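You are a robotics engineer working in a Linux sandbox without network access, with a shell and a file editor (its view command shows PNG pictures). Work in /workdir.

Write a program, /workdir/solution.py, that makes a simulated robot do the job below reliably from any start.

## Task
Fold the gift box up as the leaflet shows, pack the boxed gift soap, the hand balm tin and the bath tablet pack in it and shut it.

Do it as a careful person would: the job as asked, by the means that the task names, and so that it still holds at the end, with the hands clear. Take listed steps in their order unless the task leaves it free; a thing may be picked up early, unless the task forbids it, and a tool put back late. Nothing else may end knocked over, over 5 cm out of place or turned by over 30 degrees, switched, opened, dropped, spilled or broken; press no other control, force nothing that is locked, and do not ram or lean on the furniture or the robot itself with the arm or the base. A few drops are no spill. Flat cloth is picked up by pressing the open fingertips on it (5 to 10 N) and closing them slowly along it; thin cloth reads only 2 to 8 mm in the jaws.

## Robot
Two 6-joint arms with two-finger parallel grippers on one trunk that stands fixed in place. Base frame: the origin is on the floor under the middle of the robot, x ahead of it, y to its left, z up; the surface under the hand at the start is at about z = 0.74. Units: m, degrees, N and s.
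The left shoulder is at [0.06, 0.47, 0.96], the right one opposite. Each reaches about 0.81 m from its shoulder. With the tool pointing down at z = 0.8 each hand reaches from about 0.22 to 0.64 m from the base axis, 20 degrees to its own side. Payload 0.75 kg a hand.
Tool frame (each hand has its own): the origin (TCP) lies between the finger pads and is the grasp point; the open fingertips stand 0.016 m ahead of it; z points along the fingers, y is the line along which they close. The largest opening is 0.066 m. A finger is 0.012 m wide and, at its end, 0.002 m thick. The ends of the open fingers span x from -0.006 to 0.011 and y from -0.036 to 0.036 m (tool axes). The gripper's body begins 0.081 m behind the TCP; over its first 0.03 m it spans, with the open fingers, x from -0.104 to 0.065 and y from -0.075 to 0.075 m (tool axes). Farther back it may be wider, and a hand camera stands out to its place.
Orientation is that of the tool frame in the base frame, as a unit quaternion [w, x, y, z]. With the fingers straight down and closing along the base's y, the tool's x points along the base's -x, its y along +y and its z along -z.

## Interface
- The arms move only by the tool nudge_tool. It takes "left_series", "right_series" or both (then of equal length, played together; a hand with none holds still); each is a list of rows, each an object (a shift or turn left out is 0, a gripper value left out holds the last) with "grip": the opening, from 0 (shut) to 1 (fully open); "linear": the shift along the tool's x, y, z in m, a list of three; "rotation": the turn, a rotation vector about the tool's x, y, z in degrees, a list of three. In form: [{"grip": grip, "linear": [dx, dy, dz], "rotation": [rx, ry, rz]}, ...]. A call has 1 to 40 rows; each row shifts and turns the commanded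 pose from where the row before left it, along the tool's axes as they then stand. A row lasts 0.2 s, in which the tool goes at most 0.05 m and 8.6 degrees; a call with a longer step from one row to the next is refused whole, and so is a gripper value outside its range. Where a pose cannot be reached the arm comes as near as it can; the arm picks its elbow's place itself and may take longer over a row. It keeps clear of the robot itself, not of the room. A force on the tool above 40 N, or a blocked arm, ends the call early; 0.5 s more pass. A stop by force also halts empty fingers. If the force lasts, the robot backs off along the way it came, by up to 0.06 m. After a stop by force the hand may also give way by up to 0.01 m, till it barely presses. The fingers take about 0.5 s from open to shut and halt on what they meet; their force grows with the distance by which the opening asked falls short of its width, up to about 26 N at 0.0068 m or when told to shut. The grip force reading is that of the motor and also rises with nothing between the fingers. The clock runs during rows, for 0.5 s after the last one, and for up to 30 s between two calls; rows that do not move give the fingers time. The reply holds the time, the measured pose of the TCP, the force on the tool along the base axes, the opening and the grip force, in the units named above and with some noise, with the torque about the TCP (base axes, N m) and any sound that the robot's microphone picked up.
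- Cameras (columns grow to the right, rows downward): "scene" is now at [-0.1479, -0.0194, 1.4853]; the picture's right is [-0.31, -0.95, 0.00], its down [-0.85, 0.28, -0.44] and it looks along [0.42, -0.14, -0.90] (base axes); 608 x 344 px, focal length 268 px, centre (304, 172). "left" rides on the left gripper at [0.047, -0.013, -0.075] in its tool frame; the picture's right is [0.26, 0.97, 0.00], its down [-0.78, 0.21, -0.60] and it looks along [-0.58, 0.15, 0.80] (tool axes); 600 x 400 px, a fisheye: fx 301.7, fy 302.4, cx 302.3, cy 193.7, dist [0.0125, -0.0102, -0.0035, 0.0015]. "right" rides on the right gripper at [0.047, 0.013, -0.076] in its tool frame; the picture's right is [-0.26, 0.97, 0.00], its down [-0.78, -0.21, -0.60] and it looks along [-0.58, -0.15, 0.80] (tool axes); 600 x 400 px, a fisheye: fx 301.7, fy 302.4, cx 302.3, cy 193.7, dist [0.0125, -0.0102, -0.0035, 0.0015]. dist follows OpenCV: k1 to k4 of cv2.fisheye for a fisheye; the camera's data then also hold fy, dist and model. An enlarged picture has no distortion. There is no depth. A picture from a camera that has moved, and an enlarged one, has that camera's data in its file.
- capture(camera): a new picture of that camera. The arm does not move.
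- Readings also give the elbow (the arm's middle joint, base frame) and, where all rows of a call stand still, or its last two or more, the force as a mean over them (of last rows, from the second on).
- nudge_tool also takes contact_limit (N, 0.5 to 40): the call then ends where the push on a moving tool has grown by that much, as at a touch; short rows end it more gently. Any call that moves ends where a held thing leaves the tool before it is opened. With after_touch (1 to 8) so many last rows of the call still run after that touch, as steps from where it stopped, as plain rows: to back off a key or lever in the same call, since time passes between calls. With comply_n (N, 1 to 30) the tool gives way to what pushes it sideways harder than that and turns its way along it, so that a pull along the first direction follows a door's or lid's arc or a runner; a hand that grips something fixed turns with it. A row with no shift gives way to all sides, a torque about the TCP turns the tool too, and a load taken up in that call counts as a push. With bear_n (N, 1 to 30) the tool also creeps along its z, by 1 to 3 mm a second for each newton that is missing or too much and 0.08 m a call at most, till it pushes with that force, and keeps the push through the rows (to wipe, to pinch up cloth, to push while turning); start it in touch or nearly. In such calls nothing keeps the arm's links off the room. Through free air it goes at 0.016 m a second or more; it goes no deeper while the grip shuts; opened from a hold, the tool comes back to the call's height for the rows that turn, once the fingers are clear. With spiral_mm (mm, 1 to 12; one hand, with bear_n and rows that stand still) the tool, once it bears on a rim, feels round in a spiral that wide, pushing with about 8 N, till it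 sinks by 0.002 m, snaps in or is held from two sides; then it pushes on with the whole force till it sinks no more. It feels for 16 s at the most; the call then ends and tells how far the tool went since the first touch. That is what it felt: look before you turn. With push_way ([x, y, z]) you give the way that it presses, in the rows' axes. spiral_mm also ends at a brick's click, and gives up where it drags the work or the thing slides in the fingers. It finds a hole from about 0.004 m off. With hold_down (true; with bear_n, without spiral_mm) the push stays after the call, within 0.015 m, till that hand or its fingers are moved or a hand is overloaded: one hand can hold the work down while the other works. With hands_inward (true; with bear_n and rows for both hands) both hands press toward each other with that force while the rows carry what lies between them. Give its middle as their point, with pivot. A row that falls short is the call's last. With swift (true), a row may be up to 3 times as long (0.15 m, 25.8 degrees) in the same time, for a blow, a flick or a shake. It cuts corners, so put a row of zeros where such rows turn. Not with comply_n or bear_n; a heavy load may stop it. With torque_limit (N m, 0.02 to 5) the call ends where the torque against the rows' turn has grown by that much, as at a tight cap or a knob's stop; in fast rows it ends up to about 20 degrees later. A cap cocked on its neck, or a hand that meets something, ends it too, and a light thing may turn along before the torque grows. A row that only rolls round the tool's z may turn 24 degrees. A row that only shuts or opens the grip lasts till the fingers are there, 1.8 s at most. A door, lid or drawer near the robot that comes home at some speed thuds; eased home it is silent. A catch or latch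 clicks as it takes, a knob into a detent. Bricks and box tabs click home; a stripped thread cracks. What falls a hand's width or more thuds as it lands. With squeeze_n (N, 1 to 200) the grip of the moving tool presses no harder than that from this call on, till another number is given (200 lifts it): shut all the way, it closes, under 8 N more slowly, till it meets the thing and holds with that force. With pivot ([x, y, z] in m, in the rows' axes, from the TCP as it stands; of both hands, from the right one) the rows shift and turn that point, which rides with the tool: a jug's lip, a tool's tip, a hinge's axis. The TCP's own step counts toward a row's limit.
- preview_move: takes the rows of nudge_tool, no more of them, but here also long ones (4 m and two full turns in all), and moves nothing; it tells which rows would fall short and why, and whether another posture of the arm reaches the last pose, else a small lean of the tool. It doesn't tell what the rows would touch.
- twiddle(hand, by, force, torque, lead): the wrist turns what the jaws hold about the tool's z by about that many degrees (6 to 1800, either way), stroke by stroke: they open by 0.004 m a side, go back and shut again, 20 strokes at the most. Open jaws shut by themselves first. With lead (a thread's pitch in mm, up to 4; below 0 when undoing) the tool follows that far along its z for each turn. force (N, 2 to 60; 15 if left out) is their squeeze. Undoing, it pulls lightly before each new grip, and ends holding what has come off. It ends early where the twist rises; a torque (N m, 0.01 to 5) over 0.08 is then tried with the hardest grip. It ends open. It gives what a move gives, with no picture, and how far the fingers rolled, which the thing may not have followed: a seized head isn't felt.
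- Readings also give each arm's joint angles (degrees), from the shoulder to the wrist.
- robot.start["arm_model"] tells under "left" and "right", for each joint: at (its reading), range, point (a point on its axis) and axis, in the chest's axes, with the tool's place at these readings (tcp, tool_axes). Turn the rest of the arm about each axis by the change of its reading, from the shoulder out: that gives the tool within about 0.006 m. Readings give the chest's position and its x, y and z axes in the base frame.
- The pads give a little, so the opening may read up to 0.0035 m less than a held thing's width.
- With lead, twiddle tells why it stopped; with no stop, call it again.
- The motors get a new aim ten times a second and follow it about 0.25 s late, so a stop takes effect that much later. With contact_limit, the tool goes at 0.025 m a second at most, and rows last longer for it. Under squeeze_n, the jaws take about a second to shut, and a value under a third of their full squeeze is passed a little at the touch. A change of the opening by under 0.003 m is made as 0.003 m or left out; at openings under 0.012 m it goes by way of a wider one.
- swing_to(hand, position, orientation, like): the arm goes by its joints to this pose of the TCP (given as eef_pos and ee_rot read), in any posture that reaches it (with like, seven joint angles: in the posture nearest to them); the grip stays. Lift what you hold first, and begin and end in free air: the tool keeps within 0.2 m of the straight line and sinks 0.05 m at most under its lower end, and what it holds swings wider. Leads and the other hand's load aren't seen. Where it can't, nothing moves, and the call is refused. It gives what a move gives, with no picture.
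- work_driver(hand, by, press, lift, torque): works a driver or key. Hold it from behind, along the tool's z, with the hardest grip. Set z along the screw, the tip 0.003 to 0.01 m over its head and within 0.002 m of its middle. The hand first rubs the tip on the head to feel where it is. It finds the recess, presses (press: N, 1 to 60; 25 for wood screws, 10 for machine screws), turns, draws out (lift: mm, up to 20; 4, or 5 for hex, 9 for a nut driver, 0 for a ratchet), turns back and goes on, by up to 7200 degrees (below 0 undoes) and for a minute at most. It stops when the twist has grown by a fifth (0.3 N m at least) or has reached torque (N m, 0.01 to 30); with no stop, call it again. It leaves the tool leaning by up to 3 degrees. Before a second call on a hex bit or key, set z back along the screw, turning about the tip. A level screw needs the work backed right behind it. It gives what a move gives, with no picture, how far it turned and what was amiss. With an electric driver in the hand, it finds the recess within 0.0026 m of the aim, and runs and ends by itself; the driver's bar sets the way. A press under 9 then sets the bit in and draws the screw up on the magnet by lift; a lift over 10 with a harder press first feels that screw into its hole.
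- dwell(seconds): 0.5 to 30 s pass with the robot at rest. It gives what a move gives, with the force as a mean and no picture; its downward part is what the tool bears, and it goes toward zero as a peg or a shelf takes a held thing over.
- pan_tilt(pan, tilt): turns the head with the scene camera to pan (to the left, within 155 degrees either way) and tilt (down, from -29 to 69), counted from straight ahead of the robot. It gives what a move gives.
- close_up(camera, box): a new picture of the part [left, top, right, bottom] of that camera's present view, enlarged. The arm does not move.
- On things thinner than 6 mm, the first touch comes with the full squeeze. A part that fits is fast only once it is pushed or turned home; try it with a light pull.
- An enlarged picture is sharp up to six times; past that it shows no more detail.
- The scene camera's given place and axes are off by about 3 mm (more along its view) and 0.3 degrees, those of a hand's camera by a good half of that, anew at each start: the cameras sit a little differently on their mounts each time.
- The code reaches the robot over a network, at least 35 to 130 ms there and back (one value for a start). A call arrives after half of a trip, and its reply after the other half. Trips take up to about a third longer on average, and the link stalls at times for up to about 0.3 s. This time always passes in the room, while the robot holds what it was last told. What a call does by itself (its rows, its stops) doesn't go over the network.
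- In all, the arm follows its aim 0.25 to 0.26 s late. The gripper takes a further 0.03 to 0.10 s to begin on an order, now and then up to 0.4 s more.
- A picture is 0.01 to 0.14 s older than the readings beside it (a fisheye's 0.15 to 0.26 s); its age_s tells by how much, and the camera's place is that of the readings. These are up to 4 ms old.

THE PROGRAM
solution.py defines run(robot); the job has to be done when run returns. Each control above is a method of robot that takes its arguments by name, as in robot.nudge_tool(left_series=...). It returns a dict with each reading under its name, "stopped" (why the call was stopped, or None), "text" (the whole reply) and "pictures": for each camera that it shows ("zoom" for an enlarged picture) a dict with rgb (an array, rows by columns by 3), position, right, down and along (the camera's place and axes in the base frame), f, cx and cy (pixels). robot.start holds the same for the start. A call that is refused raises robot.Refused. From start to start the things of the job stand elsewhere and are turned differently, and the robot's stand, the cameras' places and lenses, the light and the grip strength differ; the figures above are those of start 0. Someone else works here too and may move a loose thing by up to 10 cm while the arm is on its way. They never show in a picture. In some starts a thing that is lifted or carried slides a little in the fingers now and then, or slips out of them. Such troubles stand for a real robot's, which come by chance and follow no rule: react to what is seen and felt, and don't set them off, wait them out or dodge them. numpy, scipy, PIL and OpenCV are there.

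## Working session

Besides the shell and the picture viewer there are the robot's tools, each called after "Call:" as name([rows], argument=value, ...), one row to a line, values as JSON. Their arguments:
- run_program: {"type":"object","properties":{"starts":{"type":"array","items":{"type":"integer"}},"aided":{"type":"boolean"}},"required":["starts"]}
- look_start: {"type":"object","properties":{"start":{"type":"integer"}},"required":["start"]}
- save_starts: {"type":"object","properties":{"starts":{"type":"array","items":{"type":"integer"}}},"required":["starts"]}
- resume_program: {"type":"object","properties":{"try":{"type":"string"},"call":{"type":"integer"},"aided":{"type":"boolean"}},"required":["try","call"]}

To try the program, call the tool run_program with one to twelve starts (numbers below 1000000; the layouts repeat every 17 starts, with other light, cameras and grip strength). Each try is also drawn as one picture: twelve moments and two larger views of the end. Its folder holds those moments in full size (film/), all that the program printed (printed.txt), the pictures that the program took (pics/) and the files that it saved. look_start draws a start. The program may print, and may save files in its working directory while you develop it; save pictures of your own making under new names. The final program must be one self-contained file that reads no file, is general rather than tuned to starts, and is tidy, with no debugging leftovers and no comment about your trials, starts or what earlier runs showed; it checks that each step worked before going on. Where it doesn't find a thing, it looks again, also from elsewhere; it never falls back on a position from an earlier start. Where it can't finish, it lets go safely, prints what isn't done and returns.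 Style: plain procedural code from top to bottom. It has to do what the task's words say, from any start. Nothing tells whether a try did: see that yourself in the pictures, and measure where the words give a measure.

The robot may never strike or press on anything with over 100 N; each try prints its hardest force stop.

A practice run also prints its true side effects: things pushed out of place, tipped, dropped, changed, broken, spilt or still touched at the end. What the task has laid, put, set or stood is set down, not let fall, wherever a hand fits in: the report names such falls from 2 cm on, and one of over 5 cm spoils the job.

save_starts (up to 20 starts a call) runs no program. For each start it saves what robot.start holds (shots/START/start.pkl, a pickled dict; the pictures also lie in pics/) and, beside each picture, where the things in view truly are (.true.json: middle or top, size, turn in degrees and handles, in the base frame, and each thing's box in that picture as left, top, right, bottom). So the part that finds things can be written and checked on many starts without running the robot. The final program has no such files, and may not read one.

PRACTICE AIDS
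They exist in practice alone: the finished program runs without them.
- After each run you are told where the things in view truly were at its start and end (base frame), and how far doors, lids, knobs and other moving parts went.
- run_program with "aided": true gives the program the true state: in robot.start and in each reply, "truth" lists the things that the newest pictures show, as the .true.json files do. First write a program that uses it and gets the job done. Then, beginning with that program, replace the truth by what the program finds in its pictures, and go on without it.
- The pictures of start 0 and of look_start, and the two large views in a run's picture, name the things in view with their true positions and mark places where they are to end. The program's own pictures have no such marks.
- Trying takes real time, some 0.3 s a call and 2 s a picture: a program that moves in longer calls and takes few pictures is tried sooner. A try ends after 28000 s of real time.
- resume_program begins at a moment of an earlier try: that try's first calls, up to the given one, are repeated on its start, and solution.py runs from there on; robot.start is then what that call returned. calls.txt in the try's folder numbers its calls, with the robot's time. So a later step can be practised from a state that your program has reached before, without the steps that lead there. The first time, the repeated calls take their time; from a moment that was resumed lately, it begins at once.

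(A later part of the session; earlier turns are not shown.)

```bash
cd /workdir && cat mk && cat dev/*folds*.py
```

```text
#!/usr/bin/env python3
"""mk EXP [aided=1] [steps=a:b] [run=PREFIX t=TIME] [dry=0,1,2]"""
import sys,os,glob,pickle,base64,zlib,subprocess,numpy as np
os.chdir('/workdir'); exp=sys.argv[1]; o=dict(a.split('=') for a in sys.argv[2:])
parts=['kin','motion','model','vision','setup','things','hands','room','track','folds','steps','dbg','aided',exp]
a,b=(o.get('steps',':').split(':'))
src=''
for p in parts:
    if p=='aided': src+='\nAIDED=%s; FIRST=%s; LAST_STEP=%s\n'%(o.get('aided','1'),a or 0,b or 99)
    if os.path.exists('dev/%s.py'%p): src+=open('dev/%s.py'%p).read()
if 'run' in o:
    d=glob.glob('runs/%s*'%o['run'])[0]
    f=open(d+'/states.pkl','rb'); S=[]
    while f.peek(1): S.append(pickle.load(f))
    t,st=min(S[::-1],key=lambda s:abs(s[0]-float(o['t'])))
    room,view=pickle.load(open(d+'/room.pkl','rb'))
    st['ROOM']={k:np.clip(v,-120,120).round().astype('i1') for k,v in room.items()}; st['SCENE']={'view':view}
    src+='\nSTATE=%r\n'%base64.b64encode(zlib.compress(pickle.dumps(st)))
    c=[l.split() for l in open(d+'/calls.txt') if l[0].isdigit()]
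    print('resume',d[5:],'call',[(l[0],l[2]) for l in c if abs(float(l[1])-t)<.06],t)
open('solution.py','w').write(src); compile(src,'solution.py','exec')
if 'run' in o and 'dry' not in o: os.system('python3 dev/dry.py 2>&1 | tail -24')
ps=[subprocess.Popen(['python3','dev/dry.py',s]+(['v'] if 'v' in o else []),stdout=subprocess.PIPE,stderr=subprocess.STDOUT,text=True) for s in o.get('dry','').split(',') if s]
for p in ps: print(p.communicate()[0].rstrip()[-3500:])


# ---------------------------------------------------------------- coming, holding and sliding
HELD = {'spot': None}


def arrive(robot, hand, target, clear=0.1):
    """Swing to this height over a pose and come down to it."""
    over = (np.r_[target[0][:2], max(TABLE + clear, target[0][2])], target[1], target[2])
    swing(robot, hand, *over[:2])
    move(robot, hand, over, over, target, step=0.04)


def lift(robot, hand, clear=0.1):
    tip, axes = goal(hand)[:2]
    move(robot, hand, (tip, axes), (np.r_[tip[:2], max(tip[2], TABLE + clear)], axes))


def leave(robot, hand, clear=0.1):
    lift(robot, hand, clear)
    swing(robot, hand, *PARK[hand])


def release(robot):
    if HELD['spot']:
        leave(robot, HOLDS[HELD['spot']][0])
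    HELD['spot'] = None


def let_go(robot):
    """Open the hands, draw them back and park them; the one that holds the box down goes last."""
    for hand in sorted(HANDS, key=lambda hand: bool(HELD['spot']) and HOLDS[HELD['spot']][0] == hand):
        tip, axes = where(hand)
        if np.linalg.norm(tip - PARK[hand][0]) < 0.03:
            continue
        grip, out = min(1.0, 1000 * LAST[hand + '_opening'] / OPENING + 0.2), tip - 0.045 * axes[:, 2]
        top = max(out[2], box_outline(BOX)[:, 2].max() + 0.04, TABLE + 0.1)
        for way in ([(tip, axes, grip)] * 3, [(out, axes)], [(np.r_[out[:2], top], axes)]):
            with suppress(Trouble, robot.Refused):
                move(robot, hand, *way, step=0.015, squeeze_n=200)
        with suppress(Trouble, robot.Refused):
            swing(robot, hand, *PARK[hand])
    HELD['spot'] = None


def press(robot, spot, force):
    """Press the card to the table with both fingertips; returns whether they have met the spot."""
    hand = HOLDS[spot][0]
    arrive(robot, hand, holding(spot, 12))
    move(robot, hand, holding(spot), holding(spot, force=force), step=0.006)
    observe(robot)
    return np.linalg.norm((where(hand)[0] - holding(spot)[0])[:2]) < 0.012


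def carried_to(hand, place, share=1.0):
    """The hand's fingertips and axes when it has gone so far along with the box to this place."""
    tip, axes = goal(hand)[:2]
    x, y, yaw = box_place() + share * (place - box_place())
    spin = rz(yaw - BOX['yaw'])
    return np.array([x, y, TABLE]) + spin @ (tip - at(0, 0, 0)), spin @ axes


def slide(robot, hands, place):
    """Slide the unfinished box to this place under these hands."""
    if all([press(robot, SLIDING[hand], 12) for hand in hands]):
        count = 1 + int(max(np.linalg.norm(carried_to(hand, place)[0] - goal(hand)[0]) for hand in hands) / 0.01)
        ways = {hand: unit(carried_to(hand, place)[0] - goal(hand)[0]) for hand in hands}
        play(robot, **{hand: [pose(*carried_to(hand, place, max(k, 0) / count), None, min(2 * k + 6, 6) * way - 12 * EZ)
                              for k in range(-2, count + 1)] for hand, way in ways.items()})
        for hand, way in ways.items():
            insist(robot, hand, way, 14, 0.003)
        say('slid', *hands)
        BOX.update(zip(('x', 'y', 'yaw'), place))
    play(robot, **{hand: route(hand, [(where(hand)[0], goal(hand)[1], None, -8 * EZ)]) for hand in hands})
    for hand in hands:
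        leave(robot, hand)


def tow(robot, place):
    """Take the finished front wall in the right hand and move the box to this place."""
    arrive(robot, 'right', towing(70, 40))
    observe(robot)
    move(robot, 'right', towing(70, 40), towing(30, 40))
    move(robot, 'right', *[towing(30, 0)] * 6, squeeze_n=12)
    move(robot, 'right', carried_to('right', place), step=0.015)
    settle(robot, 'right', 0.002)
    BOX.update(zip(('x', 'y', 'yaw'), place))
    say('towed', 'right')
    move(robot, 'right', *[towing(30, 40)] * 3, squeeze_n=200)
    leave(robot, 'right')


def relocate(robot, poses):
    """Bring the box to a place with more room for these riding poses."""
    pressing = {hand: riding(hand, holding(spot), holding(spot, 95)) for hand, spot in SLIDING.items()}
    both = pressing['left'] + pressing['right']
    release(robot)
    find_gifts(robot)
    if BOX['inner'] > 80:
        tow(robot, best_place(poses + riding('right', towing(30, 40), towing(100, 40)))[1])
    elif BOX['front'] > 25:
        slide(robot, ['left'], best_place(poses + pressing['left'], [BOX['yaw']])[1])
    elif box_leeway(box_place(), both) > 0:
        slide(robot, HANDS, best_place(poses + both)[1])
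    else:
        hand = max(HANDS, key=lambda hand: box_leeway(box_place(), pressing[hand]))
        slide(robot, [hand], best_place(both, [BOX['yaw']])[1])
    observe(robot)


def make_room(robot, poses):
    """Move the box till there is room for these riding poses, or as much as is to be had."""
    for moves in range(6):
        now = box_leeway(box_place(), poses)
        if now >= 12 - moves or now >= best_place(poses)[0] - 4 - moves:
            say('plan %.0f' % now)
            return
        say('plan %.0f -> %.0f at %s' % (now, best_place(poses)[0], np.round(best_place(poses)[1] * [1000, 1000, 1])))
        relocate(robot, poses)
    raise Trouble('the box could not be brought to a place with room')


def prepare(robot, spot, poses):
    """Have the box held at this spot, in a place with room for these riding poses."""
    for _ in range(3):
        make_room(robot, poses + riding(HOLDS[spot][0], holding(spot), holding(spot, 95)))
        if HELD['spot'] != spot:
            release(robot)
            HELD['spot'] = spot
            if not press(robot, spot, 20):
                release(robot)
        if HELD['spot']:
            return
    raise Trouble('the box could not be held')


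def together(robot, hand, path, force=NO_PUSH):
    """Follow a path while the other hand, which holds the card, takes up this sideways force as well."""
    tip, axes, grip, push = goal(OTHER[hand])
    braced = route(OTHER[hand], [(tip, axes, grip, rz(BOX['yaw']) @ force + EZ * push[2])])
    play(robot, **{hand: path, OTHER[hand]: braced})


# ---------------------------------------------------------------- folding one panel
def catch(robot, hand, edge, harder=0):
    """Catch a flat panel's edge with one corner of a fingertip, lift it a little by friction and roll the other
    corner under it."""
    nip = edge['nip'] + harder
    arrive(robot, hand, catching(edge, 8, 12), 0.1 + 0.002 * max(lid_slope(), 0))
    move(robot, hand, catching(edge, 8, -1), catching(edge, 8, -1, -2 * EZ), step=0.005)
    table = in_box(where(hand)[0])[2] - in_box(catching(edge, 8, 0)[0])[2]
    push = -nip * edge['out'] - EZ
    together(robot, hand, route(hand, [catching(edge, 0, table - 1), catching(edge, 0, table - 1, push)], 0.003),
             0.4 * nip * edge['out'])
    say('nipped %.1f' % table, hand)
    move(robot, hand, *(catching(edge, -0.5, table, push, *how) for how in ((12, 14), (34, 14), (34, 0))), step=0.003)
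    say('rolled', hand)


def bend_side(robot, hand, name, harder, angle=158):
    """Bend a side far over and hold it there, so that it springs back to upright."""
    edge, start = EDGES[name], max(20, BOX[name] - 15)
    if BOX[name] < 35:
        catch(robot, hand, edge, harder)
    else:
        arrive(robot, hand, carrying(edge, start))
    way = [carrying(edge, a, max(0, 8 - a / 9) * (start == 20), 3, 6 + a / 45) for a in np.arange(start, angle - 19, 10)]
    together(robot, hand, route(hand, way, 0.01))
    move(robot, hand, carrying(edge, angle, 0, 9), step=0.008)
    for _ in range(3):
        wait(robot, 3)
        insist(robot, hand, rz(BOX['yaw']) @ (cos_sin(angle)[0] * EZ - cos_sin(angle)[1] * edge['out']), 16)
    say('bent', hand)
    move(robot, hand, *(carrying(edge, a) for a in np.arange(angle - 15, 64, -15)), step=0.015)
    leave(robot, hand)


def bend_ear(robot, hand, s, e, start, angle, seconds):
    """Take an ear between the loosely open jaws and swing it inward about its hinge."""
    arrive(robot, hand, forking(s, e, start, 48, back=25))
    move(robot, hand, forking(s, e, start, 24),
         *(forking(s, e, a, np.interp(a, [-30, -5], [24, 13]), 0.7) for a in np.linspace(start, angle, 30)[1:]))
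    say('ear bent', hand)
    wait(robot, seconds)
    move(robot, hand, *(forking(s, e, a, 18) for a in np.arange(angle - 10, 90, -5)), forking(s, e, 85, 36, back=18))
    leave(robot, hand)


def square_side(robot, hand, s):
    """Push a side upright, till its ears stand on the floor."""
    arrive(robot, hand, squaring(s, 108, 42))
    move(robot, hand, squaring(s, 87, 42, 2), step=0.008)
    say('square', hand)
    move(robot, hand, squaring(s, 106, 42))
    leave(robot, hand)


def raise_front(robot, hand, harder):
    edge = EDGES['front']
    catch(robot, hand, edge, harder)
    way = [carrying(edge, a, max(0, 4 - a / 12), 1.5, 6 + a / 8) for a in np.arange(12, 97, 6)]
    together(robot, hand, route(hand, way, 0.012))
    say('wall up', hand)
    move(robot, hand, *(carrying(edge, a, depth=18) for a in (90, 75, 60, 45)))
    leave(robot, hand, 0.13)


def roll_inner(robot, hand):
    """Push the leaning front wall upright and roll the inner wall over the ears."""
    end_y = min(-81.6 - 113.4 * cos_sin(BOX['front'])[0], -150)
    end_z = min(113.4 * cos_sin(BOX['front'])[1], 80)
    arrive(robot, hand, astride(end_y - 20, end_z, 25, 50), 0.14)
    move(robot, hand, astride(end_y - 8, end_z - 22, 25, 50), astride(-140, 58, 25, 50))
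    move(robot, hand, astride(-115, 78, 25, 50), astride(-85, 88, 25, 50, 2 * EY), step=0.012)
    say('pushed', hand)
    move(robot, hand, *(rolling(a) for a in np.arange(75, -81, -7.75)), step=0.008)
    say('rolled', hand)


def roll_again(robot, hand):
    """The same for a wall that is rolled already and has sprung open."""
    arrive(robot, hand, astride(-140, 32, 35, OPENING, finger=-EY), 0.13)
    move(robot, hand, astride(-84, 36, 35, OPENING, finger=-EY), step=0.012)
    say('pushed', hand)
    move(robot, hand, *(rolling(a) for a in np.arange(-10, -81, -7.75)), step=0.008)
    say('rolled', hand)


def seat_tabs(robot, hand):
    """Squeeze the inner wall against the front wall, then stroke it down so that its tabs find their slots;
    returns whether the two walls came together."""
    def low(opening, force=0.0):
        return astride(-83.5, 9, 0, opening, -force * EZ, finger=-EY)

    move(robot, hand, astride(-84, 20, 0, 30, finger=-EY), low(32), step=0.005)
    for _ in range(5):
        move(robot, hand, *(low(opening) for opening in (24, 24, 16, 16, 12, 12, 8, 8, 0, 0, 0)))
        say('squeezed', hand)
        closed = LAST[hand + '_opening'] < 0.0105
        if closed:
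            move(robot, hand, low(0, 20), squeeze_n=7)
            wait(robot, 1.5)
            say('drawn', hand)
            move(robot, hand, low(0, 3))
            break
    move(robot, hand, *[astride(-92, 9, 0, 34, -3 * EZ, finger=-EY)] * 3, squeeze_n=200)
    say('opened', hand)
    leave(robot, hand)
    return closed


def press_tabs(robot, hand):
    """Press on the inner wall's top, harder and harder, till both tabs have clicked."""
    arrive(robot, hand, on_front(-30, -71, 66, 0, 20))
    settle(robot, hand)
    move(robot, hand, on_front(-30, -71, 56, 0, 20, 5), step=0.004)
    for force in (16, 20, 24, 28, 32):
        move(robot, hand, *[on_front(-30, -71, 56, 0, 20, force)] * 4)
        say('pressed %d' % force, hand)
        if len(CLICKS) >= 2:
            break
    leave(robot, hand)


def raise_back(robot, hand, harder):
    """Lift the lid's end, pinch it and swing it up till the back wall stands against the ears."""
    catch(robot, hand, EDGES['back'], harder)
    way = [carrying(EDGES['back'], 3, 4, 1, 6), scooping(6, 30, 8, 66, -3), scooping(9, 48, 22, 66, -1),
           scooping(24, 60, 30, 40)]
    together(robot, hand, route(hand, way, 0.012))
    move(robot, hand, scooping(28, 62, 30, 20), scooping(28, 62, 30, 8), *[scooping(28, 62, 30, 0)] * 3)
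    say('pinched', hand)
    move(robot, hand, *(scooping(a, 90 - a, 30, 0, 4) for a in np.arange(32, 97, 4)))
    say('back up', hand)
    wait(robot, 4)
    move(robot, hand, *(scooping(a, 90 - a, 30, 0) for a in np.arange(90, 54, -5)))
    move(robot, hand, scooping(52, 38, 30, 30), scooping(50, 38, 30, 30), scooping(50, 38, -15, 30))
    leave(robot, hand, 0.25)


def bend_wing(robot, hand, s, angle=128):
    """Pinch a wing of the sloping lid and turn it inward about its hinge."""
    start = BOX[SIDES[s] + ' wing']
    arrive(robot, hand, on_wing(s, start, 40, 55), 0.15)
    move(robot, hand, on_wing(s, start, 40), *[on_wing(s, start, 0)] * 3)
    move(robot, hand, *(on_wing(s, a, 0) for a in np.linspace(start, angle, 21)[1:]))
    say('wing bent', hand)
    wait(robot, 4)
    rest = 0.6 * angle
    move(robot, hand, *(on_wing(s, a, 0) for a in np.arange(angle - 7, rest, -7)))
    move(robot, hand, on_wing(s, rest, 24), on_wing(s, rest, 24), on_wing(s, rest, 24, 55))
    leave(robot, hand, 0.19)


def crimp_wing(robot, hand, s, angle, seconds):
    """Take the corner between the lid and a half-bent wing in the jaws and squeeze the wing over."""
    start = min(BOX[SIDES[s] + ' wing'], 90)
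    arrive(robot, hand, crimping(s, start, 14, 50, 16), 0.15)
    move(robot, hand, crimping(s, start, 14, 8, 14), crimping(s, start, 8), step=0.015)
    say('cornered', hand)
    move(robot, hand, *(crimping(s, a) for a in np.linspace(start, angle, 12)), crimping(s, angle))
    say('crimped', hand)
    wait(robot, seconds)
    move(robot, hand, *(crimping(s, a, 2) for a in np.linspace(angle, 95, 8)[1:]), crimping(s, 90, 14, 8, 14),
         crimping(s, 90, 14, 55, 16))
    leave(robot, hand, 0.19)


def bend_flap(robot, hand, angle=135, low=15):
    """Pinch the lid's flap and turn it over, lowering the lid to make room for the wrist."""
    slope, start, rest = lid_slope(), BOX['flap'], 0.6 * angle
    arrive(robot, hand, on_flap(slope, start, 40, 45), 0.15)
    move(robot, hand, on_flap(slope, start, 40), *[on_flap(slope, start, 0)] * 3)
    move(robot, hand, *(on_flap(*both, 0) for both in np.linspace((slope, start), (low, angle), 21)[1:]))
    say('flap bent', hand)
    wait(robot, 4)
    move(robot, hand, *(on_flap(*both, 0) for both in np.linspace((low, angle), (slope, rest), 11)[1:]))
    move(robot, hand, on_flap(slope, rest, 24), on_flap(slope, rest, 24), on_flap(slope, rest, 24, 45))
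    leave(robot, hand, 0.2)


def push_lid_over(robot):
    """With the right hand on the front wall, push the lid over till its wings are inside the sides."""
    arrive(robot, 'right', on_front(0, -77, 68, 50, 50))
    observe(robot)
    slope = lid_slope()
    move(robot, 'right', on_front(0, -77, 66, 50, 50), on_front(0, -77, 58, 50, 50, 10), step=0.004)
    arrive(robot, 'left', behind_lid(slope, 12, out=205), 0.15)
    move(robot, 'left', behind_lid(slope, 12))
    move(robot, 'left', *(behind_lid(a, 0, 0.7) for a in np.linspace(slope, 140, 22)))
    say('pushed', 'left', 'right')
    move(robot, 'right', on_front(0, -77, 58, 50, 50), on_front(0, -150, 80, 50, 50))
    leave(robot, 'right')
    move(robot, 'left', behind_lid(150, 0, 1), behind_lid(152, 0, 1, 75, 40))


def tuck_flap(robot):
    """Take the lid over from the left hand, which then backs the box, and steer the flap in behind the front wall."""
    slope, flap = lid_slope(), BOX['flap']
    arrive(robot, 'right', tucking(slope, flap, back=50), 0.15)
    move(robot, 'right', tucking(slope, flap, back=10), tucking(slope + 1, flap), step=0.01)
    move(robot, 'left', behind_lid(slope, 15, 0, 75, 40), behind_box(15, 115), behind_box(15), behind_box(0))
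    say('blocked', 'left', 'right')
    play(robot, right=route('right', [tucking(156, 90, 1.5), tucking(158, 105, 2.5), tucking(159, 113, 3)], 0.004),
         left=route('left', [behind_box(0, force=f) for f in (1, 2, 2.5)]))
    move(robot, 'right', tucking(163, 110, 3), tucking(167, 105, 2.5, down=26, weight=1.5),
         tucking(172, 98, 2, down=17, weight=2.5), step=0.004)
    say('entered', 'left', 'right')
    play(robot, right=route('right', [on_lid(-53, 74, 10, 2.5)], 0.006), left=route('left', [behind_box(0)]))
    for z, force in ((66, 2.5), (57, 3), (56, 7)):
        if where('right')[0][2] > goal('right')[0][2] + 0.009:
            break
        move(robot, 'right', on_lid(-55, z, 5, force), step=0.005)
        say('pressed', 'left', 'right')
    wait(robot, 3)
    move(robot, 'left', behind_box(15))
    leave(robot, 'left')
    leave(robot, 'right')


# ---------------------------------------------------------------- carrying the gifts
GIFT_SEATS = {'soap': (26, 22, 30), 'tin': (-42, 25, 20), 'tablets': (-22, -28, 30)}    # x, y and the most lean there


def gripping(place, yaw, grasp, height, opening):
    """The jaws across a gift that lies with its length along yaw, with the pads' middle at this height."""
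    twist, lean, roll = grasp
    axes = rz(yaw + twist) @ posture(lean, 0, 0) @ rz(roll)
    tip = np.r_[place[:2], TABLE + height / 1000] + axes @ [-np.mean(TIP_EDGE), 0, 7] / 1000
    return pose(tip, axes, opening / OPENING)


def grasps(gift, most_lean):
    """(turn against the gift's length, lean along it, roll), the more upright ones first."""
    twists = range(0, 360, 15) if gift['name'] == 'tin' else (0, 180)
    return [(twist, -lean, roll) for lean in range(0, most_lean + 1, 5) for twist in twists for roll in (0, 180)]


def grasp_leeway(hand, gift, grasp):
    """The least leeway of a hand that takes a gift, also between its open fingers and the other gifts or the box."""
    low, high = (gripping(gift['place'], gift['yaw'], grasp, z, OPENING) for z in (13, 92))
    half = GIFT_SIZES[gift['name']][1] / 2 + 9 - 4 * gift['packed']
    tips, knuckles = (low[0] + np.array([(x, (half + y) * side, z) for x in (-6, 15) for y in (0, thick)
                                         for side in (1, -1)]) @ low[1].T / 1000 for z, thick in ((0, 7), (-48, 19)))
    room = [gift_distance(other, tips).min() * 3 + 6 for other in GIFTS.values() if other is not gift]
    if BOX['inner'] > 80:
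        beyond = np.array([np.max(np.abs(in_box(point)[:2]) - [86, 79]) for point in knuckles])
        room.append(10 + (-beyond.max() if gift['packed'] else beyond.min()))
    return min([ROOMY, leeway(hand, *low), leeway(hand, *high)] + room)


def carry_leeway(hand, gift, grasp, place, yaw):
    start, end = (gripping(p, y, grasp, 92, 0) for p, y in ((gift['place'], gift['yaw']), (place, yaw)))
    path = [start] + line(start, end, 0.05, 20) + [gripping(place, yaw, grasp, 13, 0)]
    least = min(leeway(hand, *step) for step in path)
    if least > -50 and np.abs(np.diff([inverse(hand, *step[:2]) for step in path], axis=0)).max() > 60:
        return -100.0
    return min(least, ROOMY)


def plan_packing(gift):
    """(leeway, grasp) of the right hand's best way to put a gift in its seat."""
    *seat, most_lean = GIFT_SEATS[gift['name']]
    plans = []
    for grasp in grasps(gift, most_lean):
        least = grasp_leeway('right', gift, grasp)
        if least > 0:
            least = min(least, carry_leeway('right', gift, grasp, at(*seat, 0), BOX['yaw'] - grasp[0]))
        plans.append((least, grasp))
    return max(plans, key=lambda plan: plan[0] + 0.15 * plan[1][1])


def plan_shifting(gift, zone):
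    """(hand, grasp, place, height) to take a gift out of this zone of points, or else nearer to the right hand."""
    others = [other for other in loose_gifts() if other is not gift]
    outline, plans = box_outline(BOX), []
    spots = [np.array([x, y, 0]) for x in np.arange(0.27, 0.56, 0.02) for y in np.arange(-0.37, 0.06, 0.02)]
    for spot in spots:
        there = dict(gift, place=spot)
        if (room_at('table', spot) < 55 or gift_distance(there, outline).min() < 25
                or any(gift_distance(other, spot[None])[0] < 78 for other in others)):
            continue
        way = np.linspace(gift['place'], spot, 12)
        blocked = any(gift_distance(other, way[1:]).min() < 55 for other in others)
        blocked |= any(gift_distance(dict(gift, place=p), outline).min() < 5 for p in way[2:])
        far = max(0, np.linalg.norm((spot - shoulder('right'))[:2]) - 0.46)
        cost = (gift_distance(there, zone).min() < 40) + 3 * far + 0.1 * blocked + np.linalg.norm(way[-1, :2] - way[0, :2])
        plans.append((cost, spot, 45 if blocked else 18))
    plans.sort(key=lambda plan: plan[0])
    for least in (8, 0):
        for hand in ('right', 'left'):
            usable = sorted(((grasp_leeway(hand, gift, grasp), grasp) for grasp in grasps(gift, 35)),
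                            key=lambda pair: -pair[0] - 0.3 * pair[1][1])
            usable = [grasp for room, grasp in usable if room > least][:6]
            for _, spot, height in plans if usable else ():
                for grasp in usable:
                    if carry_leeway(hand, gift, grasp, spot, gift['yaw']) > least:
                        return hand, grasp, spot, height
    raise Trouble('the %s is out of reach' % gift['name'])


def take_gift(robot, hand, gift, grasp):
    """Look at a gift from close above and grip it; returns whether it is in the jaws."""
    width = GIFT_SIZES[gift['name']][1]

    def at_height(z, opening=width + 18 - 8 * gift['packed']):
        return gripping(gift['place'], gift['yaw'], grasp, z + CARD * gift['packed'], opening)

    arrive(robot, hand, at_height(70, OPENING))
    if not sight_gift(robot, hand, gift) or grasp_leeway(hand, gift, grasp) < -6:
        return False
    move(robot, hand, at_height(70), at_height(42))
    settle(robot, hand)
    move(robot, hand, at_height(13), step=0.012)
    if where(hand)[0][2] > goal(hand)[0][2] + 0.008:
        return False
    move(robot, hand, *[at_height(13, 0)] * 6, squeeze_n=10)
    say('gripped', hand)
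    if abs(1000 * LAST[hand + '_opening'] - width + 1) > 5:
        move(robot, hand, *[at_height(13)] * 3, squeeze_n=200)
        return False
    return True


def carry_gift(robot, hand, gift, grasp, height, target):
    """Move a gift at this height and set it down where target() then says, as (place of its foot, yaw); returns
    whether it has slipped out of the jaws."""
    width, slipped = GIFT_SIZES[gift['name']][1], False
    if take_gift(robot, hand, gift, grasp):
        try:
            move(robot, hand, gripping(gift['place'], gift['yaw'], grasp, height, 0), carrying=True)
            place, yaw = target()
            move(robot, hand, gripping(place, yaw, grasp, height, 0), carrying=True)
            settle(robot, hand, carrying=True)
            move(robot, hand, gripping(place, yaw, grasp, 1000 * (place[2] - TABLE) + 12, 0), step=0.012, carrying=True)
            slipped = 1000 * LAST[hand + '_opening'] < width - 10
        except Trouble as trouble:
            if 'left the tool' not in str(trouble):
                raise
            slipped = True
        say('down', hand)
        tip, axes = goal(hand)[:2]
        move(robot, hand, *[(tip, axes, (width + 6) / OPENING)] * 3, squeeze_n=200)
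    leave(robot, hand)
    return slipped
```

```bash
cd /workdir && cat dev/lg && ls runs | tail -8 && dev/lg 063 19 | grep -n "====" ; cat dev/steps.py
```

```text
#!/bin/bash
# lg RUN START [from-regex] [to-regex]
f=runs/$1_start$2/out.txt
sed -n "/${3:-====}/,/${4:-NEVERMATCH}/p" $f | grep -v "^GIFTS\|^plan [0-9]* t=\|^folding\|^bending\|^raising\|^packing\|^shutting\|^clearing" | sed 's/ t0\b//; s/ | moved ([-]\?[01],[-]\?[01],[-]\?[01])//; s/ t=\([0-9]*\)\.[0-9]/ \1/' | grep -v "^OBS [0-9]* *$" | cut -c1-190
062_start16
062_start9
063_start19
063_start21
063_start22
063_start24
063_start29
063_start31
1:==== finding the things 0.0
4:==== clearing the table 38.9
10:==== folding the sides 62.2
26:==== folding the ears 187.7
68:==== folding the front wall 493.0
118:==== folding the front wall 699.5
158:==== folding the front wall 851.5
200:==== end 1019.0


# ---------------------------------------------------------------- the job, step by step
ROLLED = {'front': 90, 'top': 85, 'inner': 95, 'left': 90, 'right': 90, 'left front ear': 90, 'right front ear': 90}
SPRUNG = {'front': 50, 'top': 55, 'inner': 62}
BACKED = {'back': 90, 'left back ear': 90, 'right back ear': 90}


def until(done, most, failure):
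    """Count the attempts at something till it is done."""
    for attempt in range(most):
        if done():
            return
        yield attempt
    if not done():
        raise Trouble(failure)


def work_zone():
    """Points that the flat blank sweeps on its way to where it is folded."""
    return np.vstack([box_outline(dict(BOX, x=x, y=y, yaw=yaw)) for end in ((0.33, 0.03, 0), (0.41, 0.03, 0))
                      for x, y, yaw in np.linspace(box_place(), end, 8)])


def shift_gift(robot, gift, zone):
    hand, grasp, spot, height = plan_shifting(gift, zone)
    say('shift %s %s %s %s %d' % (gift['name'], hand, grasp, np.round(spot * 1000), height))
    carry_gift(robot, hand, gift, grasp, height, lambda: (spot + TABLE * EZ, gift['yaw']))


def clear_table(robot):
    """Move the gifts out of the blank's way."""
    def in_the_way():
        return [gift for gift in loose_gifts() if gift_distance(gift, work_zone()).min() < 28]

    for _ in until(lambda: not in_the_way(), 12, 'the gifts could not be moved aside'):
        shift_gift(robot, min(in_the_way(), key=lambda gift: gift['place'][1]), work_zone())
        observe(robot)
        find_gifts(robot)


def fold_sides(robot):
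    for name in SIDES.values():
        edge = EDGES[name]
        poses = riding('left', catching(edge, 8, 0), catching(edge, 8, 90), catching(edge, 0, 0, tilt=34),
                       catching(edge, 0, 0, tilt=34, twist=0), carrying(edge, 70), carrying(edge, 158))
        for attempt in until(lambda: BOX[name] > 82, 5, 'the %s side does not stand' % name):
            prepare(robot, name, poses)
            bend_side(robot, 'left', name, 1.5 * attempt)
            observe(robot, {name: 93, name + ' front ear': -35, name + ' back ear': -35})


def fold_ears(robot):
    for s, e in ((-1, -1), (1, -1), (1, 1), (-1, 1)):
        spot, hand = ('back ear', 'left') if e > 0 else ('front ear', 'right')
        name = SIDES[s] + ' ' + spot
        poses = riding(hand, *(forking(s, e, a, 24) for a in (-38, 0, 50, 100, 150)), forking(s, e, -38, 48, 0, 100, 25))
        if e > 0:
            poses += riding(hand, squaring(s, 108, 42), squaring(s, 108, 100))
        for attempt in until(lambda: BOX[name] > 79, 4, 'the %s does not stay in' % name):
            prepare(robot, spot, poses)
            bend_ear(robot, hand, s, e, BOX[name], 150 + 5 * attempt, 5 + 3 * attempt)
            observe(robot, {name: 86, SIDES[s]: 90})
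            if e > 0:
                square_side(robot, hand, s)
                observe(robot, {SIDES[s]: 90})


def fold_front(robot):
    edge = EDGES['front']
    poses = riding('right', catching(edge, 8, 0), catching(edge, 0, 0, tilt=34), carrying(edge, 96),
                   astride(-182, 80, 25, 50), rolling(75), rolling(0), rolling(-80), astride(-83.5, 5, 0, 0),
                   astride(-92, 100, 0, 34), on_front(-30, -71, 56, 0, 20), on_front(-30, -71, 100, 0, 20))
    prepare(robot, 'front', poses)
    for attempt in until(lambda: BOX['front'] > 25, 4, 'the front wall does not come up'):
        raise_front(robot, 'right', attempt)
        observe(robot, {'front': 43})
    for _ in until(lambda: len(CLICKS) >= 2 and BOX['inner'] > 80, 6, 'the tabs have not clicked home'):
        if BOX['inner'] < 30:
            roll_inner(robot, 'right')
        else:
            roll_again(robot, 'right')
        BOX.update(ROLLED)
        seat_tabs(robot, 'right')
        observe(robot, SPRUNG)
        if BOX['inner'] > 80:
            press_tabs(robot, 'right')
            observe(robot, SPRUNG)


def fold_back(robot):
    edge = EDGES['back']
    poses = riding('left', catching(edge, 8, 0), catching(edge, 0, 0, tilt=34), scooping(9, 48, 22, 66),
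                   *(scooping(a, 90 - a, 30, 0) for a in (28, 60, 96)))
    for attempt in until(lambda: lid_slope() > 24, 4, 'the back wall does not come up'):
        prepare(robot, 'lid', poses)
        raise_back(robot, 'left', attempt)
        BOX['lid'] = -1.5
        observe(robot, {'back': 37})


def fold_wings(robot):
    for s, side in SIDES.items():
        name, crimps = side + ' wing', 0
        for _ in until(lambda: BOX[name] > 91 - 2 * crimps, 6, 'the %s does not stay in' % name):
            fold_back(robot)
            if BOX[name] < 55:
                prepare(robot, 'lid', riding('left', on_wing(s, 0, 40, 55), *(on_wing(s, a, 0) for a in (0, 45, 90, 128))))
                bend_wing(robot, 'left', s)
                observe(robot, {'back': BOX['back'], name: 73})
            else:
                prepare(robot, 'lid', riding('left', crimping(s, 73, 14, 55, 16), crimping(s, 90, 14, 55, 16),
                                             *(crimping(s, a) for a in (73, 120, 170))))
                crimp_wing(robot, 'left', s, min(168 + 4 * crimps, 176), 5 + 3 * crimps)
                observe(robot, {'back': BOX['back'], name: 95})
                crimps += 1


def fold_flap(robot):
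    for _ in until(lambda: BOX['flap'] > 58, 4, 'the flap does not stay bent'):
        prepare(robot, 'lid', riding('left', on_flap(lid_slope(), 0, 40, 45), on_flap(lid_slope(), 0, 0),
                                     on_flap(25, 70, 0), on_flap(15, 135, 0)))
        bend_flap(robot, 'left')
        observe(robot, {'back': BOX['back'] - 8, 'flap': 77})


def closing_poses():
    slope = lid_slope()
    return (riding('left', behind_lid(slope, 12, out=205), *(behind_lid(a) for a in (slope, 60, 90, 120, 150)),
                   behind_lid(152, 0, 0, 75, 40), behind_box(15, 115), behind_box(0))
            + riding('right', on_front(0, -77, 58, 50, 50), on_front(0, -150, 100, 50, 50), tucking(152, 77, back=50),
                     tucking(159, 113), on_lid(-55, 56, 5), on_lid(-55, 100, 5)))


def well_packed(gift):
    """Whether a gift lies in the box, clear of where the wings and the flap go."""
    run = np.arange(-76, 77, 4)
    lining = [at(x, y, 0) for x in (-76, 76) for y in run] + [at(x, y, 0) for x in run for y in (-60, 76)]
    return gift['packed'] and gift_distance(gift, np.array(lining)).min() > 0


def pack_gift(robot, gift):
    def seat():
        observe(robot)
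        return at(*GIFT_SEATS[gift['name']][:2], CARD), BOX['yaw'] - grasp[0]

    slipped = False
    for _ in until(lambda: well_packed(gift) and not slipped, 10, 'the %s is not in its place' % gift['name']):
        room, grasp = plan_packing(gift)
        say('pack %s %.0f %s' % (gift['name'], room, grasp))
        slipped = room > 0 and carry_gift(robot, 'right', gift, grasp, 92, seat)
        if room <= 0 and not gift['packed']:
            shift_gift(robot, gift, box_outline(BOX))
        observe(robot)
        find_gifts(robot)


def pack_gifts(robot):
    poses = closing_poses()
    for x, y, lean in GIFT_SEATS.values():
        poses += riding('right', *(gripping(at(x, y, 0), BOX['yaw'], (0, 5 - lean, 0), z, 0) for z in (15, 92)))
    release(robot)
    make_room(robot, poses)
    press_tabs(robot, 'right')
    observe(robot)
    find_gifts(robot)
    for name in list(GIFT_SIZES) * 2:
        pack_gift(robot, GIFTS[name])


def shut_lid(robot):
    for _ in until(lambda: lid_slope() > 175, 3, 'the lid does not shut'):
        push_lid_over(robot)
        observe(robot, dict(BACKED, lid=59, flap=BOX['flap']))
        tuck_flap(robot)
        observe(robot, dict(BACKED, lid=90, flap=88))


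STEPS = (('finding the things', survey), ('clearing the table', clear_table), ('folding the sides', fold_sides),
         ('folding the ears', fold_ears), ('folding the front wall', fold_front), ('raising the back wall', fold_back),
         ('bending the wings', fold_wings), ('bending the flap', fold_flap), ('packing the gifts', pack_gifts),
         ('shutting the lid', shut_lid))


def run(robot):
    note(robot.start)
    for hand in HANDS:
        take_stock(hand)
    for number, (what, step) in enumerate(STEPS):
        for attempt in range(3):
            try:
                if attempt and ROOM:
                    observe(robot)
                    find_gifts(robot)
                step(robot)
                break
            except (Trouble, robot.Refused) as trouble:
                print('Trouble with %s: %s' % (what, trouble))
                let_go(robot)
        else:
            print('Not done: ' + ', '.join(what for what, _ in STEPS[number:]))
            return
    print('The gift box is folded, packed and shut.')
```

```bash
cd /workdir && cat dev/hands.py dev/model.py
```

```text
# ---------------------------------------------------------------- hand poses, in box-frame terms
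OPENING, TIP_EDGE = 66.0, (-1.5, 10.3)    # mm: the jaws' widest gap, and a fingertip's two corners along the tool's x
OWN = {'left': 1.0, 'right': -1.0}        # each hand's own side along y
OTHER = {'left': 'right', 'right': 'left'}
NO_PUSH = np.zeros(3)
SIDES = {1: 'right', -1: 'left'}

# Where a flat panel is caught: a point on its hinge, the ways out to its edge and along it, its length, which way
# round the hand is, the nip in N and how far the hand tilts once the panel stands.
EDGES = {'right': dict(hinge=np.array([86.5, 45, 0]), out=EX, along=EY, length=52.8, flip=-1, nip=12, upright=32),
         'left': dict(hinge=np.array([-86.5, 55, 0]), out=-EX, along=-EY, length=52.8, flip=1, nip=8.5, upright=3),
         'front': dict(hinge=np.array([-55, -81.6, 0]), out=-EY, along=EX, length=113.4, flip=-1, nip=5, upright=0),
         'back': dict(hinge=np.array([-20, 81.6, 0]), out=EY, along=EX, length=251.4, flip=1, nip=5, upright=32)}

# Where the card is held down while the other hand works: hand, x, y, lean and opening.
HOLDS = {'right': ('right', -30, -30, 30, 50), 'left': ('right', 40, -58, 30, 36),
         'front ear': ('left', 0, 108, 20, 66), 'back ear': ('right', 0, -112, 20, 66),
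         'front': ('left', 30, 15, 25, 40), 'lid': ('right', 0, -15, 24, 66)}
SLIDING = {'left': 'front ear', 'right': 'back ear'}


def placed(point, axes, opening, push=NO_PUSH, finger=NO_PUSH, corner=NO_PUSH):
    """The pose that puts the fingertips at a point: between them, or with the pad of the finger that lies toward
    `finger`; with the tip's middle, or with its corner that lies toward `corner`."""
    across = np.sign(axes[:, 1] @ finger) * (opening / 2 + 0.5)
    along = np.mean(TIP_EDGE) + np.sign(axes[:, 0] @ corner) * np.ptp(TIP_EDGE) / 2
    spin = rz(BOX['yaw'])
    return pose(at(*(point - across * axes[:, 1] - along * axes[:, 0])), spin @ axes, opening / OPENING, spin @ push)


def holding(spot, height=2, force=0.0):
    hand, x, y, lean, opening = HOLDS[spot]
    axes = posture(0, lean * OWN[hand], 90 * OWN[hand])
    return placed(np.array([x, y, height]), axes, opening, -force * EZ, corner=OWN[hand] * EY)


def edge_axes(edge, tilt, twist):
    z = -unit(edge['out'] * np.tan(np.radians(8)) + edge['along'] * np.tan(np.radians(tilt)) + EZ)
    y = unit(np.cross(edge['along'], z)) * edge['flip']
    return turn(np.cross(edge['along'], edge['out']), twist) @ np.c_[np.cross(y, z), y, z]


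def catching(edge, gap, height, push=NO_PUSH, tilt=-3, twist=14):
    """One corner of a fingertip beside a flat panel's edge."""
    height += np.ptp(TIP_EDGE) * max(0, cos_sin(tilt)[1])
    point = edge['hinge'] + edge['out'] * (edge['length'] + gap) + EZ * height
    return placed(point, edge_axes(edge, tilt, twist), OPENING, push, edge['out'], -edge['along'])


def carrying(edge, angle, nip=0.0, bend=0.0, depth=9.0):
    """That finger under the panel's end, with the panel at this angle."""
    c, s = cos_sin(angle)
    radial, normal = c * edge['out'] + s * EZ, c * EZ - s * edge['out']
    point = edge['hinge'] + 1.5 * EZ + edge['length'] * radial - 1.5 * normal + 10 * edge['along']
    point -= depth * (EZ if angle < 90 else radial)
    axes = edge_axes(edge, np.interp(angle, [20, 70], [32, edge['upright']]), 0)
    return placed(point, axes, OPENING, bend * normal - nip * radial, edge['out'], edge['along'])


def forking(s, e, angle, opening, force=0.0, height=None, back=1.5):
    """The jaws on both sides of an ear of side s (front e = -1, back e = 1) that stands at this angle."""
    def ways(a):
        c, n = cos_sin(a)
        return np.array([-s * n, e * c, 0]), np.array([-s * c, -e * n, 0])

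    radial, normal = ways(angle)
    z = -unit(EZ - normal * np.tan(np.radians(8)))
    x = unit(np.cross(np.cross(z, ways(max(angle, 2))[0]), z)) * s
    point = np.array([s * 88, e * 78.2, height or np.interp(angle, [45, 110], [13, 32])]) + 45 * radial - back * normal
    return placed(point, np.c_[x, np.cross(z, x), z], opening, force * normal, finger=-normal)


def squaring(s, x, z, force=0.0):
    """A finger outside a side wall."""
    return placed(np.array([s * x, 30, z]), posture(6 * s, 0, -90), 40, -s * force * EX, finger=s * EX)


def astride(y, z, lean, opening, push=NO_PUSH, finger=EY):
    """The jaws across the front wall, over a tab."""
    return placed(np.array([-45, y, z]), posture(0, -lean, 0), opening, push, finger=finger)


def towing(z, opening):
    """The jaws on both faces of the finished front wall."""
    return placed(np.array([0, -78, z]), posture(0, 0, 0), opening)


def rolling(angle):
    """A finger on the inner wall, which points into the box at this angle above the level."""
    c, s = cos_sin(angle)
    y, z = -75 + 34 * c - 2 * s, 54 + 34 * s + 2 * c
    lean = np.interp(angle, [-70, -15], [0, 25])
    return astride(y, z, lean, 50 if angle > 0 else (y + 84.5) / cos_sin(lean)[0], 4 * np.array([0, s, -c]))


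def on_front(x, y, z, lean, opening, force=0.0):
    """Both fingertips on top of the front wall."""
    return placed(np.array([x, y, z]), posture(0, -lean, -90), opening, -force * EZ)


def lid_ways(angle):
    """Along and square to a panel of the lid that points up from the table by this angle."""
    c, s = cos_sin(angle)
    return np.array([0, c, s]), np.array([0, -s, c])


def lid_hinge(back):
    return np.array([0, 81.6, 1.5]) + 52.9 * lid_ways(back)[0]


def lid_slope():
    return BOX['back'] + BOX['lid']


def scooping(angle, lean, depth, opening, pull=0.0):
    """A finger under the end of the straight lid."""
    radial, normal = lid_ways(angle)
    axes = posture(0, lean, 0)
    point = np.array([-10, 81.6, 1.5]) + 251 * radial - 1.5 * normal + depth * axes[:, 2]
    return placed(point, axes, opening, pull * radial, finger=EY)


def on_wing(s, angle, opening, back=0.0):
    """The jaws on both faces of a wing that stands at this angle."""
    along, inward = lid_ways(lid_slope())
    c, n = cos_sin(angle)
    radial, normal = s * c * EX + n * inward, c * inward - s * n * EX
    z = -unit(along + radial * np.tan(np.radians(np.interp(angle, [10, 90], [0, 35]))))
    point = lid_hinge(BOX['back']) + 82.1 * s * EX + 114 * along + 30 * radial - back * z
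    return placed(point, np.c_[np.cross(-normal, z), -normal, z], opening)


def crimping(s, angle, slack=0.0, aside=0.0, below=0.0):
    """One fingertip behind the lid and the other outside a wing that stands at this angle."""
    along, inward = lid_ways(lid_slope())
    c, n = cos_sin(angle)
    hinge = lid_hinge(BOX['back']) + (82.1 + aside) * s * EX + 112 * along - below * inward
    lower = hinge - 30 * s * EX - 1.5 * inward
    upper = hinge + 30 * (s * c * EX + n * inward) + 1.5 * (s * n * EX - c * inward)
    y = s * unit(lower - upper)
    z = -unit(along + np.cross(y, along) * np.interp(angle, [90, 160], [0.2, 0]))
    return placed((upper + lower) / 2, np.c_[np.cross(y, z), y, z], min(np.linalg.norm(upper - lower) + slack, OPENING))


def on_flap(slope, angle, opening, back=0.0):
    """The jaws on both faces of the flap, with the lid at this slope."""
    radial, normal = lid_ways(slope + angle)
    point = lid_hinge(slope - BOX['lid']) + 153.5 * lid_ways(slope)[0] + (20 + back) * radial
    return placed(point, np.c_[-EX, -normal, -radial], opening)


def behind_lid(slope, gap=0.0, force=0.0, out=132, lean=0):
    """Both fingertips on the outside of the lid, so far out from its hinge."""
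    along, inward = lid_ways(slope)
    point = lid_hinge(min(slope - max(BOX['lid'], 0) * (slope < 89), 89)) + out * along - (1.5 + gap) * inward
    axes = posture(0, lean + np.interp(slope, [26, 90, 135, 180], [70, 18, 12, 14]), -90)
    return placed(point, axes, 50, force * inward, corner=inward + 0.01 * EY)


def behind_box(gap, z=42, force=0.0):
    return placed(np.array([0, 84.5 + gap, z]), posture(0, 30, -90), 50, -force * EY, corner=-EY)


def tucking(slope, flap, force=0.0, back=0.0, down=30, weight=0.5):
    """One fingertip on the lid and the other so far down its flap."""
    along, inward = lid_ways(slope)
    radial, normal = lid_ways(slope + flap)
    corner = lid_hinge(88) + 153.5 * along
    upper, lower = corner - 18 * along - 1.5 * inward, corner + down * radial - 1.5 * normal
    y = unit(upper - lower)
    z = np.cross(-EX, y)
    return placed((upper + lower) / 2 - back * z, np.c_[-EX, y, z], np.linalg.norm(upper - lower) - 1,
                  force * normal + weight * inward * (back == 0))


def on_lid(y, z, lean, force=0.0):
    return placed(np.array([0, y, z]), posture(0, -lean, 0), 46, -force * EZ, finger=EY)


# ---------------------------------------------------------------- the blank
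# Box frame: origin under the middle of the floor, x to the right side, y to the lid. Sizes in mm, on the flat blank.
CARD = 3.0


def mirrored(points):
    return [(-x, y) for x, y in reversed(points)]


def both_halves(points):
    return points + mirrored(points)


def blank_panels():
    """name: (parent, hinge point, hinge axis, outline); a positive turn about the axis folds the panel up."""
    panels = {
        'floor': (None, (0, 0), (1, 0), both_halves([(86.5, -81.6), (86.5, 81.6)])),
        'front': ('floor', (0, -81.6), (-1, 0), both_halves([(87.5, -134.6), (87.5, -81.6)])),
        'top': ('front', (0, -134.6), (-1, 0), both_halves([(84, -141.3), (84, -134.6)])),
        'inner': ('top', (0, -141.3), (-1, 0), both_halves([(29, -192), (32, -195), (63, -195), (66, -192),
                                                            (81, -192), (84, -141.3)])),
        'back': ('floor', (0, 81.6), (1, 0), both_halves([(86.5, 81.6), (86.5, 134.5)])),
        'lid': ('back', (0, 134.5), (1, 0), both_halves([(82.3, 134.5), (82.3, 288)])),
        'flap': ('lid', (0, 288), (1, 0), both_halves([(77.5, 288), (65.7, 333)]))}
    side = [(86.5, -78.5), (139.3, -78.5), (139.3, 78.5), (86.5, 78.5)]
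    ear = [(90, 78.5), (137.6, 78.5), (137.6, 118), (128, 138.3), (90, 138.3)]
    wing = [(82.3, 141.5), (92, 143.5), (101.5, 149), (110, 158), (118.5, 172), (126.7, 190.5), (126.7, 264),
            (82.3, 281)]
    for name, s, flip in (('right', 1, list), ('left', -1, mirrored)):
        panels[name] = ('floor', (86.5 * s, 0), (0, -s), flip(side))
        panels[name + ' back ear'] = (name, (0, 78.2), (1, 0), flip(ear))
        panels[name + ' front ear'] = (name, (0, -78.2), (-1, 0), flip([(x, -y) for x, y in reversed(ear)]))
        panels[name + ' wing'] = ('lid', (82.1 * s, 0), (0, -s), flip(wing))
    return panels


PANELS = blank_panels()
BOX = {'x': 0.0, 'y': 0.0, 'yaw': 0.0, **{name: 0.0 for name in PANELS if name != 'floor'}}


def panel_frames(box):
    """name: (turn, shift) that take flat blank coordinates (mm, z from the card's middle) to the base frame (m)."""
    frames = {'floor': (rz(box['yaw']) / 1000, np.array([box['x'], box['y'], TABLE + CARD / 2000]))}
    for name, (parent, point, axis, _) in PANELS.items():
        if parent:
            spin, shift = frames[parent]
            fold = rx(axis[0] * box[name]) if axis[0] else ry(axis[1] * box[name])
            point = np.array([*point, 0.0])
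            frames[name] = (spin @ fold, shift + spin @ (point - fold @ point))
    return frames


def panel_corners(box, z=0.0):
    """name: the panel's corners in the base frame, so many mm off the card's middle."""
    return {name: np.c_[PANELS[name][3], np.full(len(PANELS[name][3]), z)] @ spin.T + shift
            for name, (spin, shift) in panel_frames(box).items()}


def box_outline(box):
    """Points along the edges of all panels."""
    return np.vstack([corners + (np.roll(corners, -1, 0) - corners) * k
                      for corners in panel_corners(box).values() for k in (0, 0.25, 0.5, 0.75)])


def at(x, y, z):
    """A point given in mm in the box frame, in the base frame."""
    return np.array([BOX['x'], BOX['y'], TABLE]) + rz(BOX['yaw']) @ np.array([x, y, z]) / 1000


def in_box(point):
    return rz(-BOX['yaw']) @ (point - at(0, 0, 0)) * 1000


def blank_mask(scale, yaw, size):
    """The flat blank seen from above, in a square picture around the floor's middle."""
    mask = np.zeros((size, size), np.uint8)
    for _, _, _, outline in PANELS.values():
        points = np.array(outline) @ rz(yaw)[:2, :2].T / 1000 * scale + (size - 1) / 2
        cv2.fillPoly(mask, [np.round(points * 16).astype(np.int32)], 1, shift=4)
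    return mask


def blank_rim():
    """Points along the flat blank's outer edge, with their outward directions."""
    mask = cv2.morphologyEx(blank_mask(1000, 0, 801), cv2.MORPH_CLOSE, np.ones((7, 7), np.uint8))
    points, outward = [], []
    for _, _, _, outline in PANELS.values():
        for a, b in zip(np.array(outline, float), np.roll(np.array(outline, float), -1, 0)):
            count = int(np.linalg.norm(b - a) / 6)
            normal = unit([(b - a)[1], -(b - a)[0]])
            for k in range(count):
                point = a + (b - a) * (k + 0.5) / count
                if not any(mask[tuple(np.round(point + normal * d + 400).astype(int)[::-1])] for d in (3, 8)):
                    points.append([*point, CARD / 2])
                    outward.append([*normal, 0])
    return np.array(points), np.array(outward)
```

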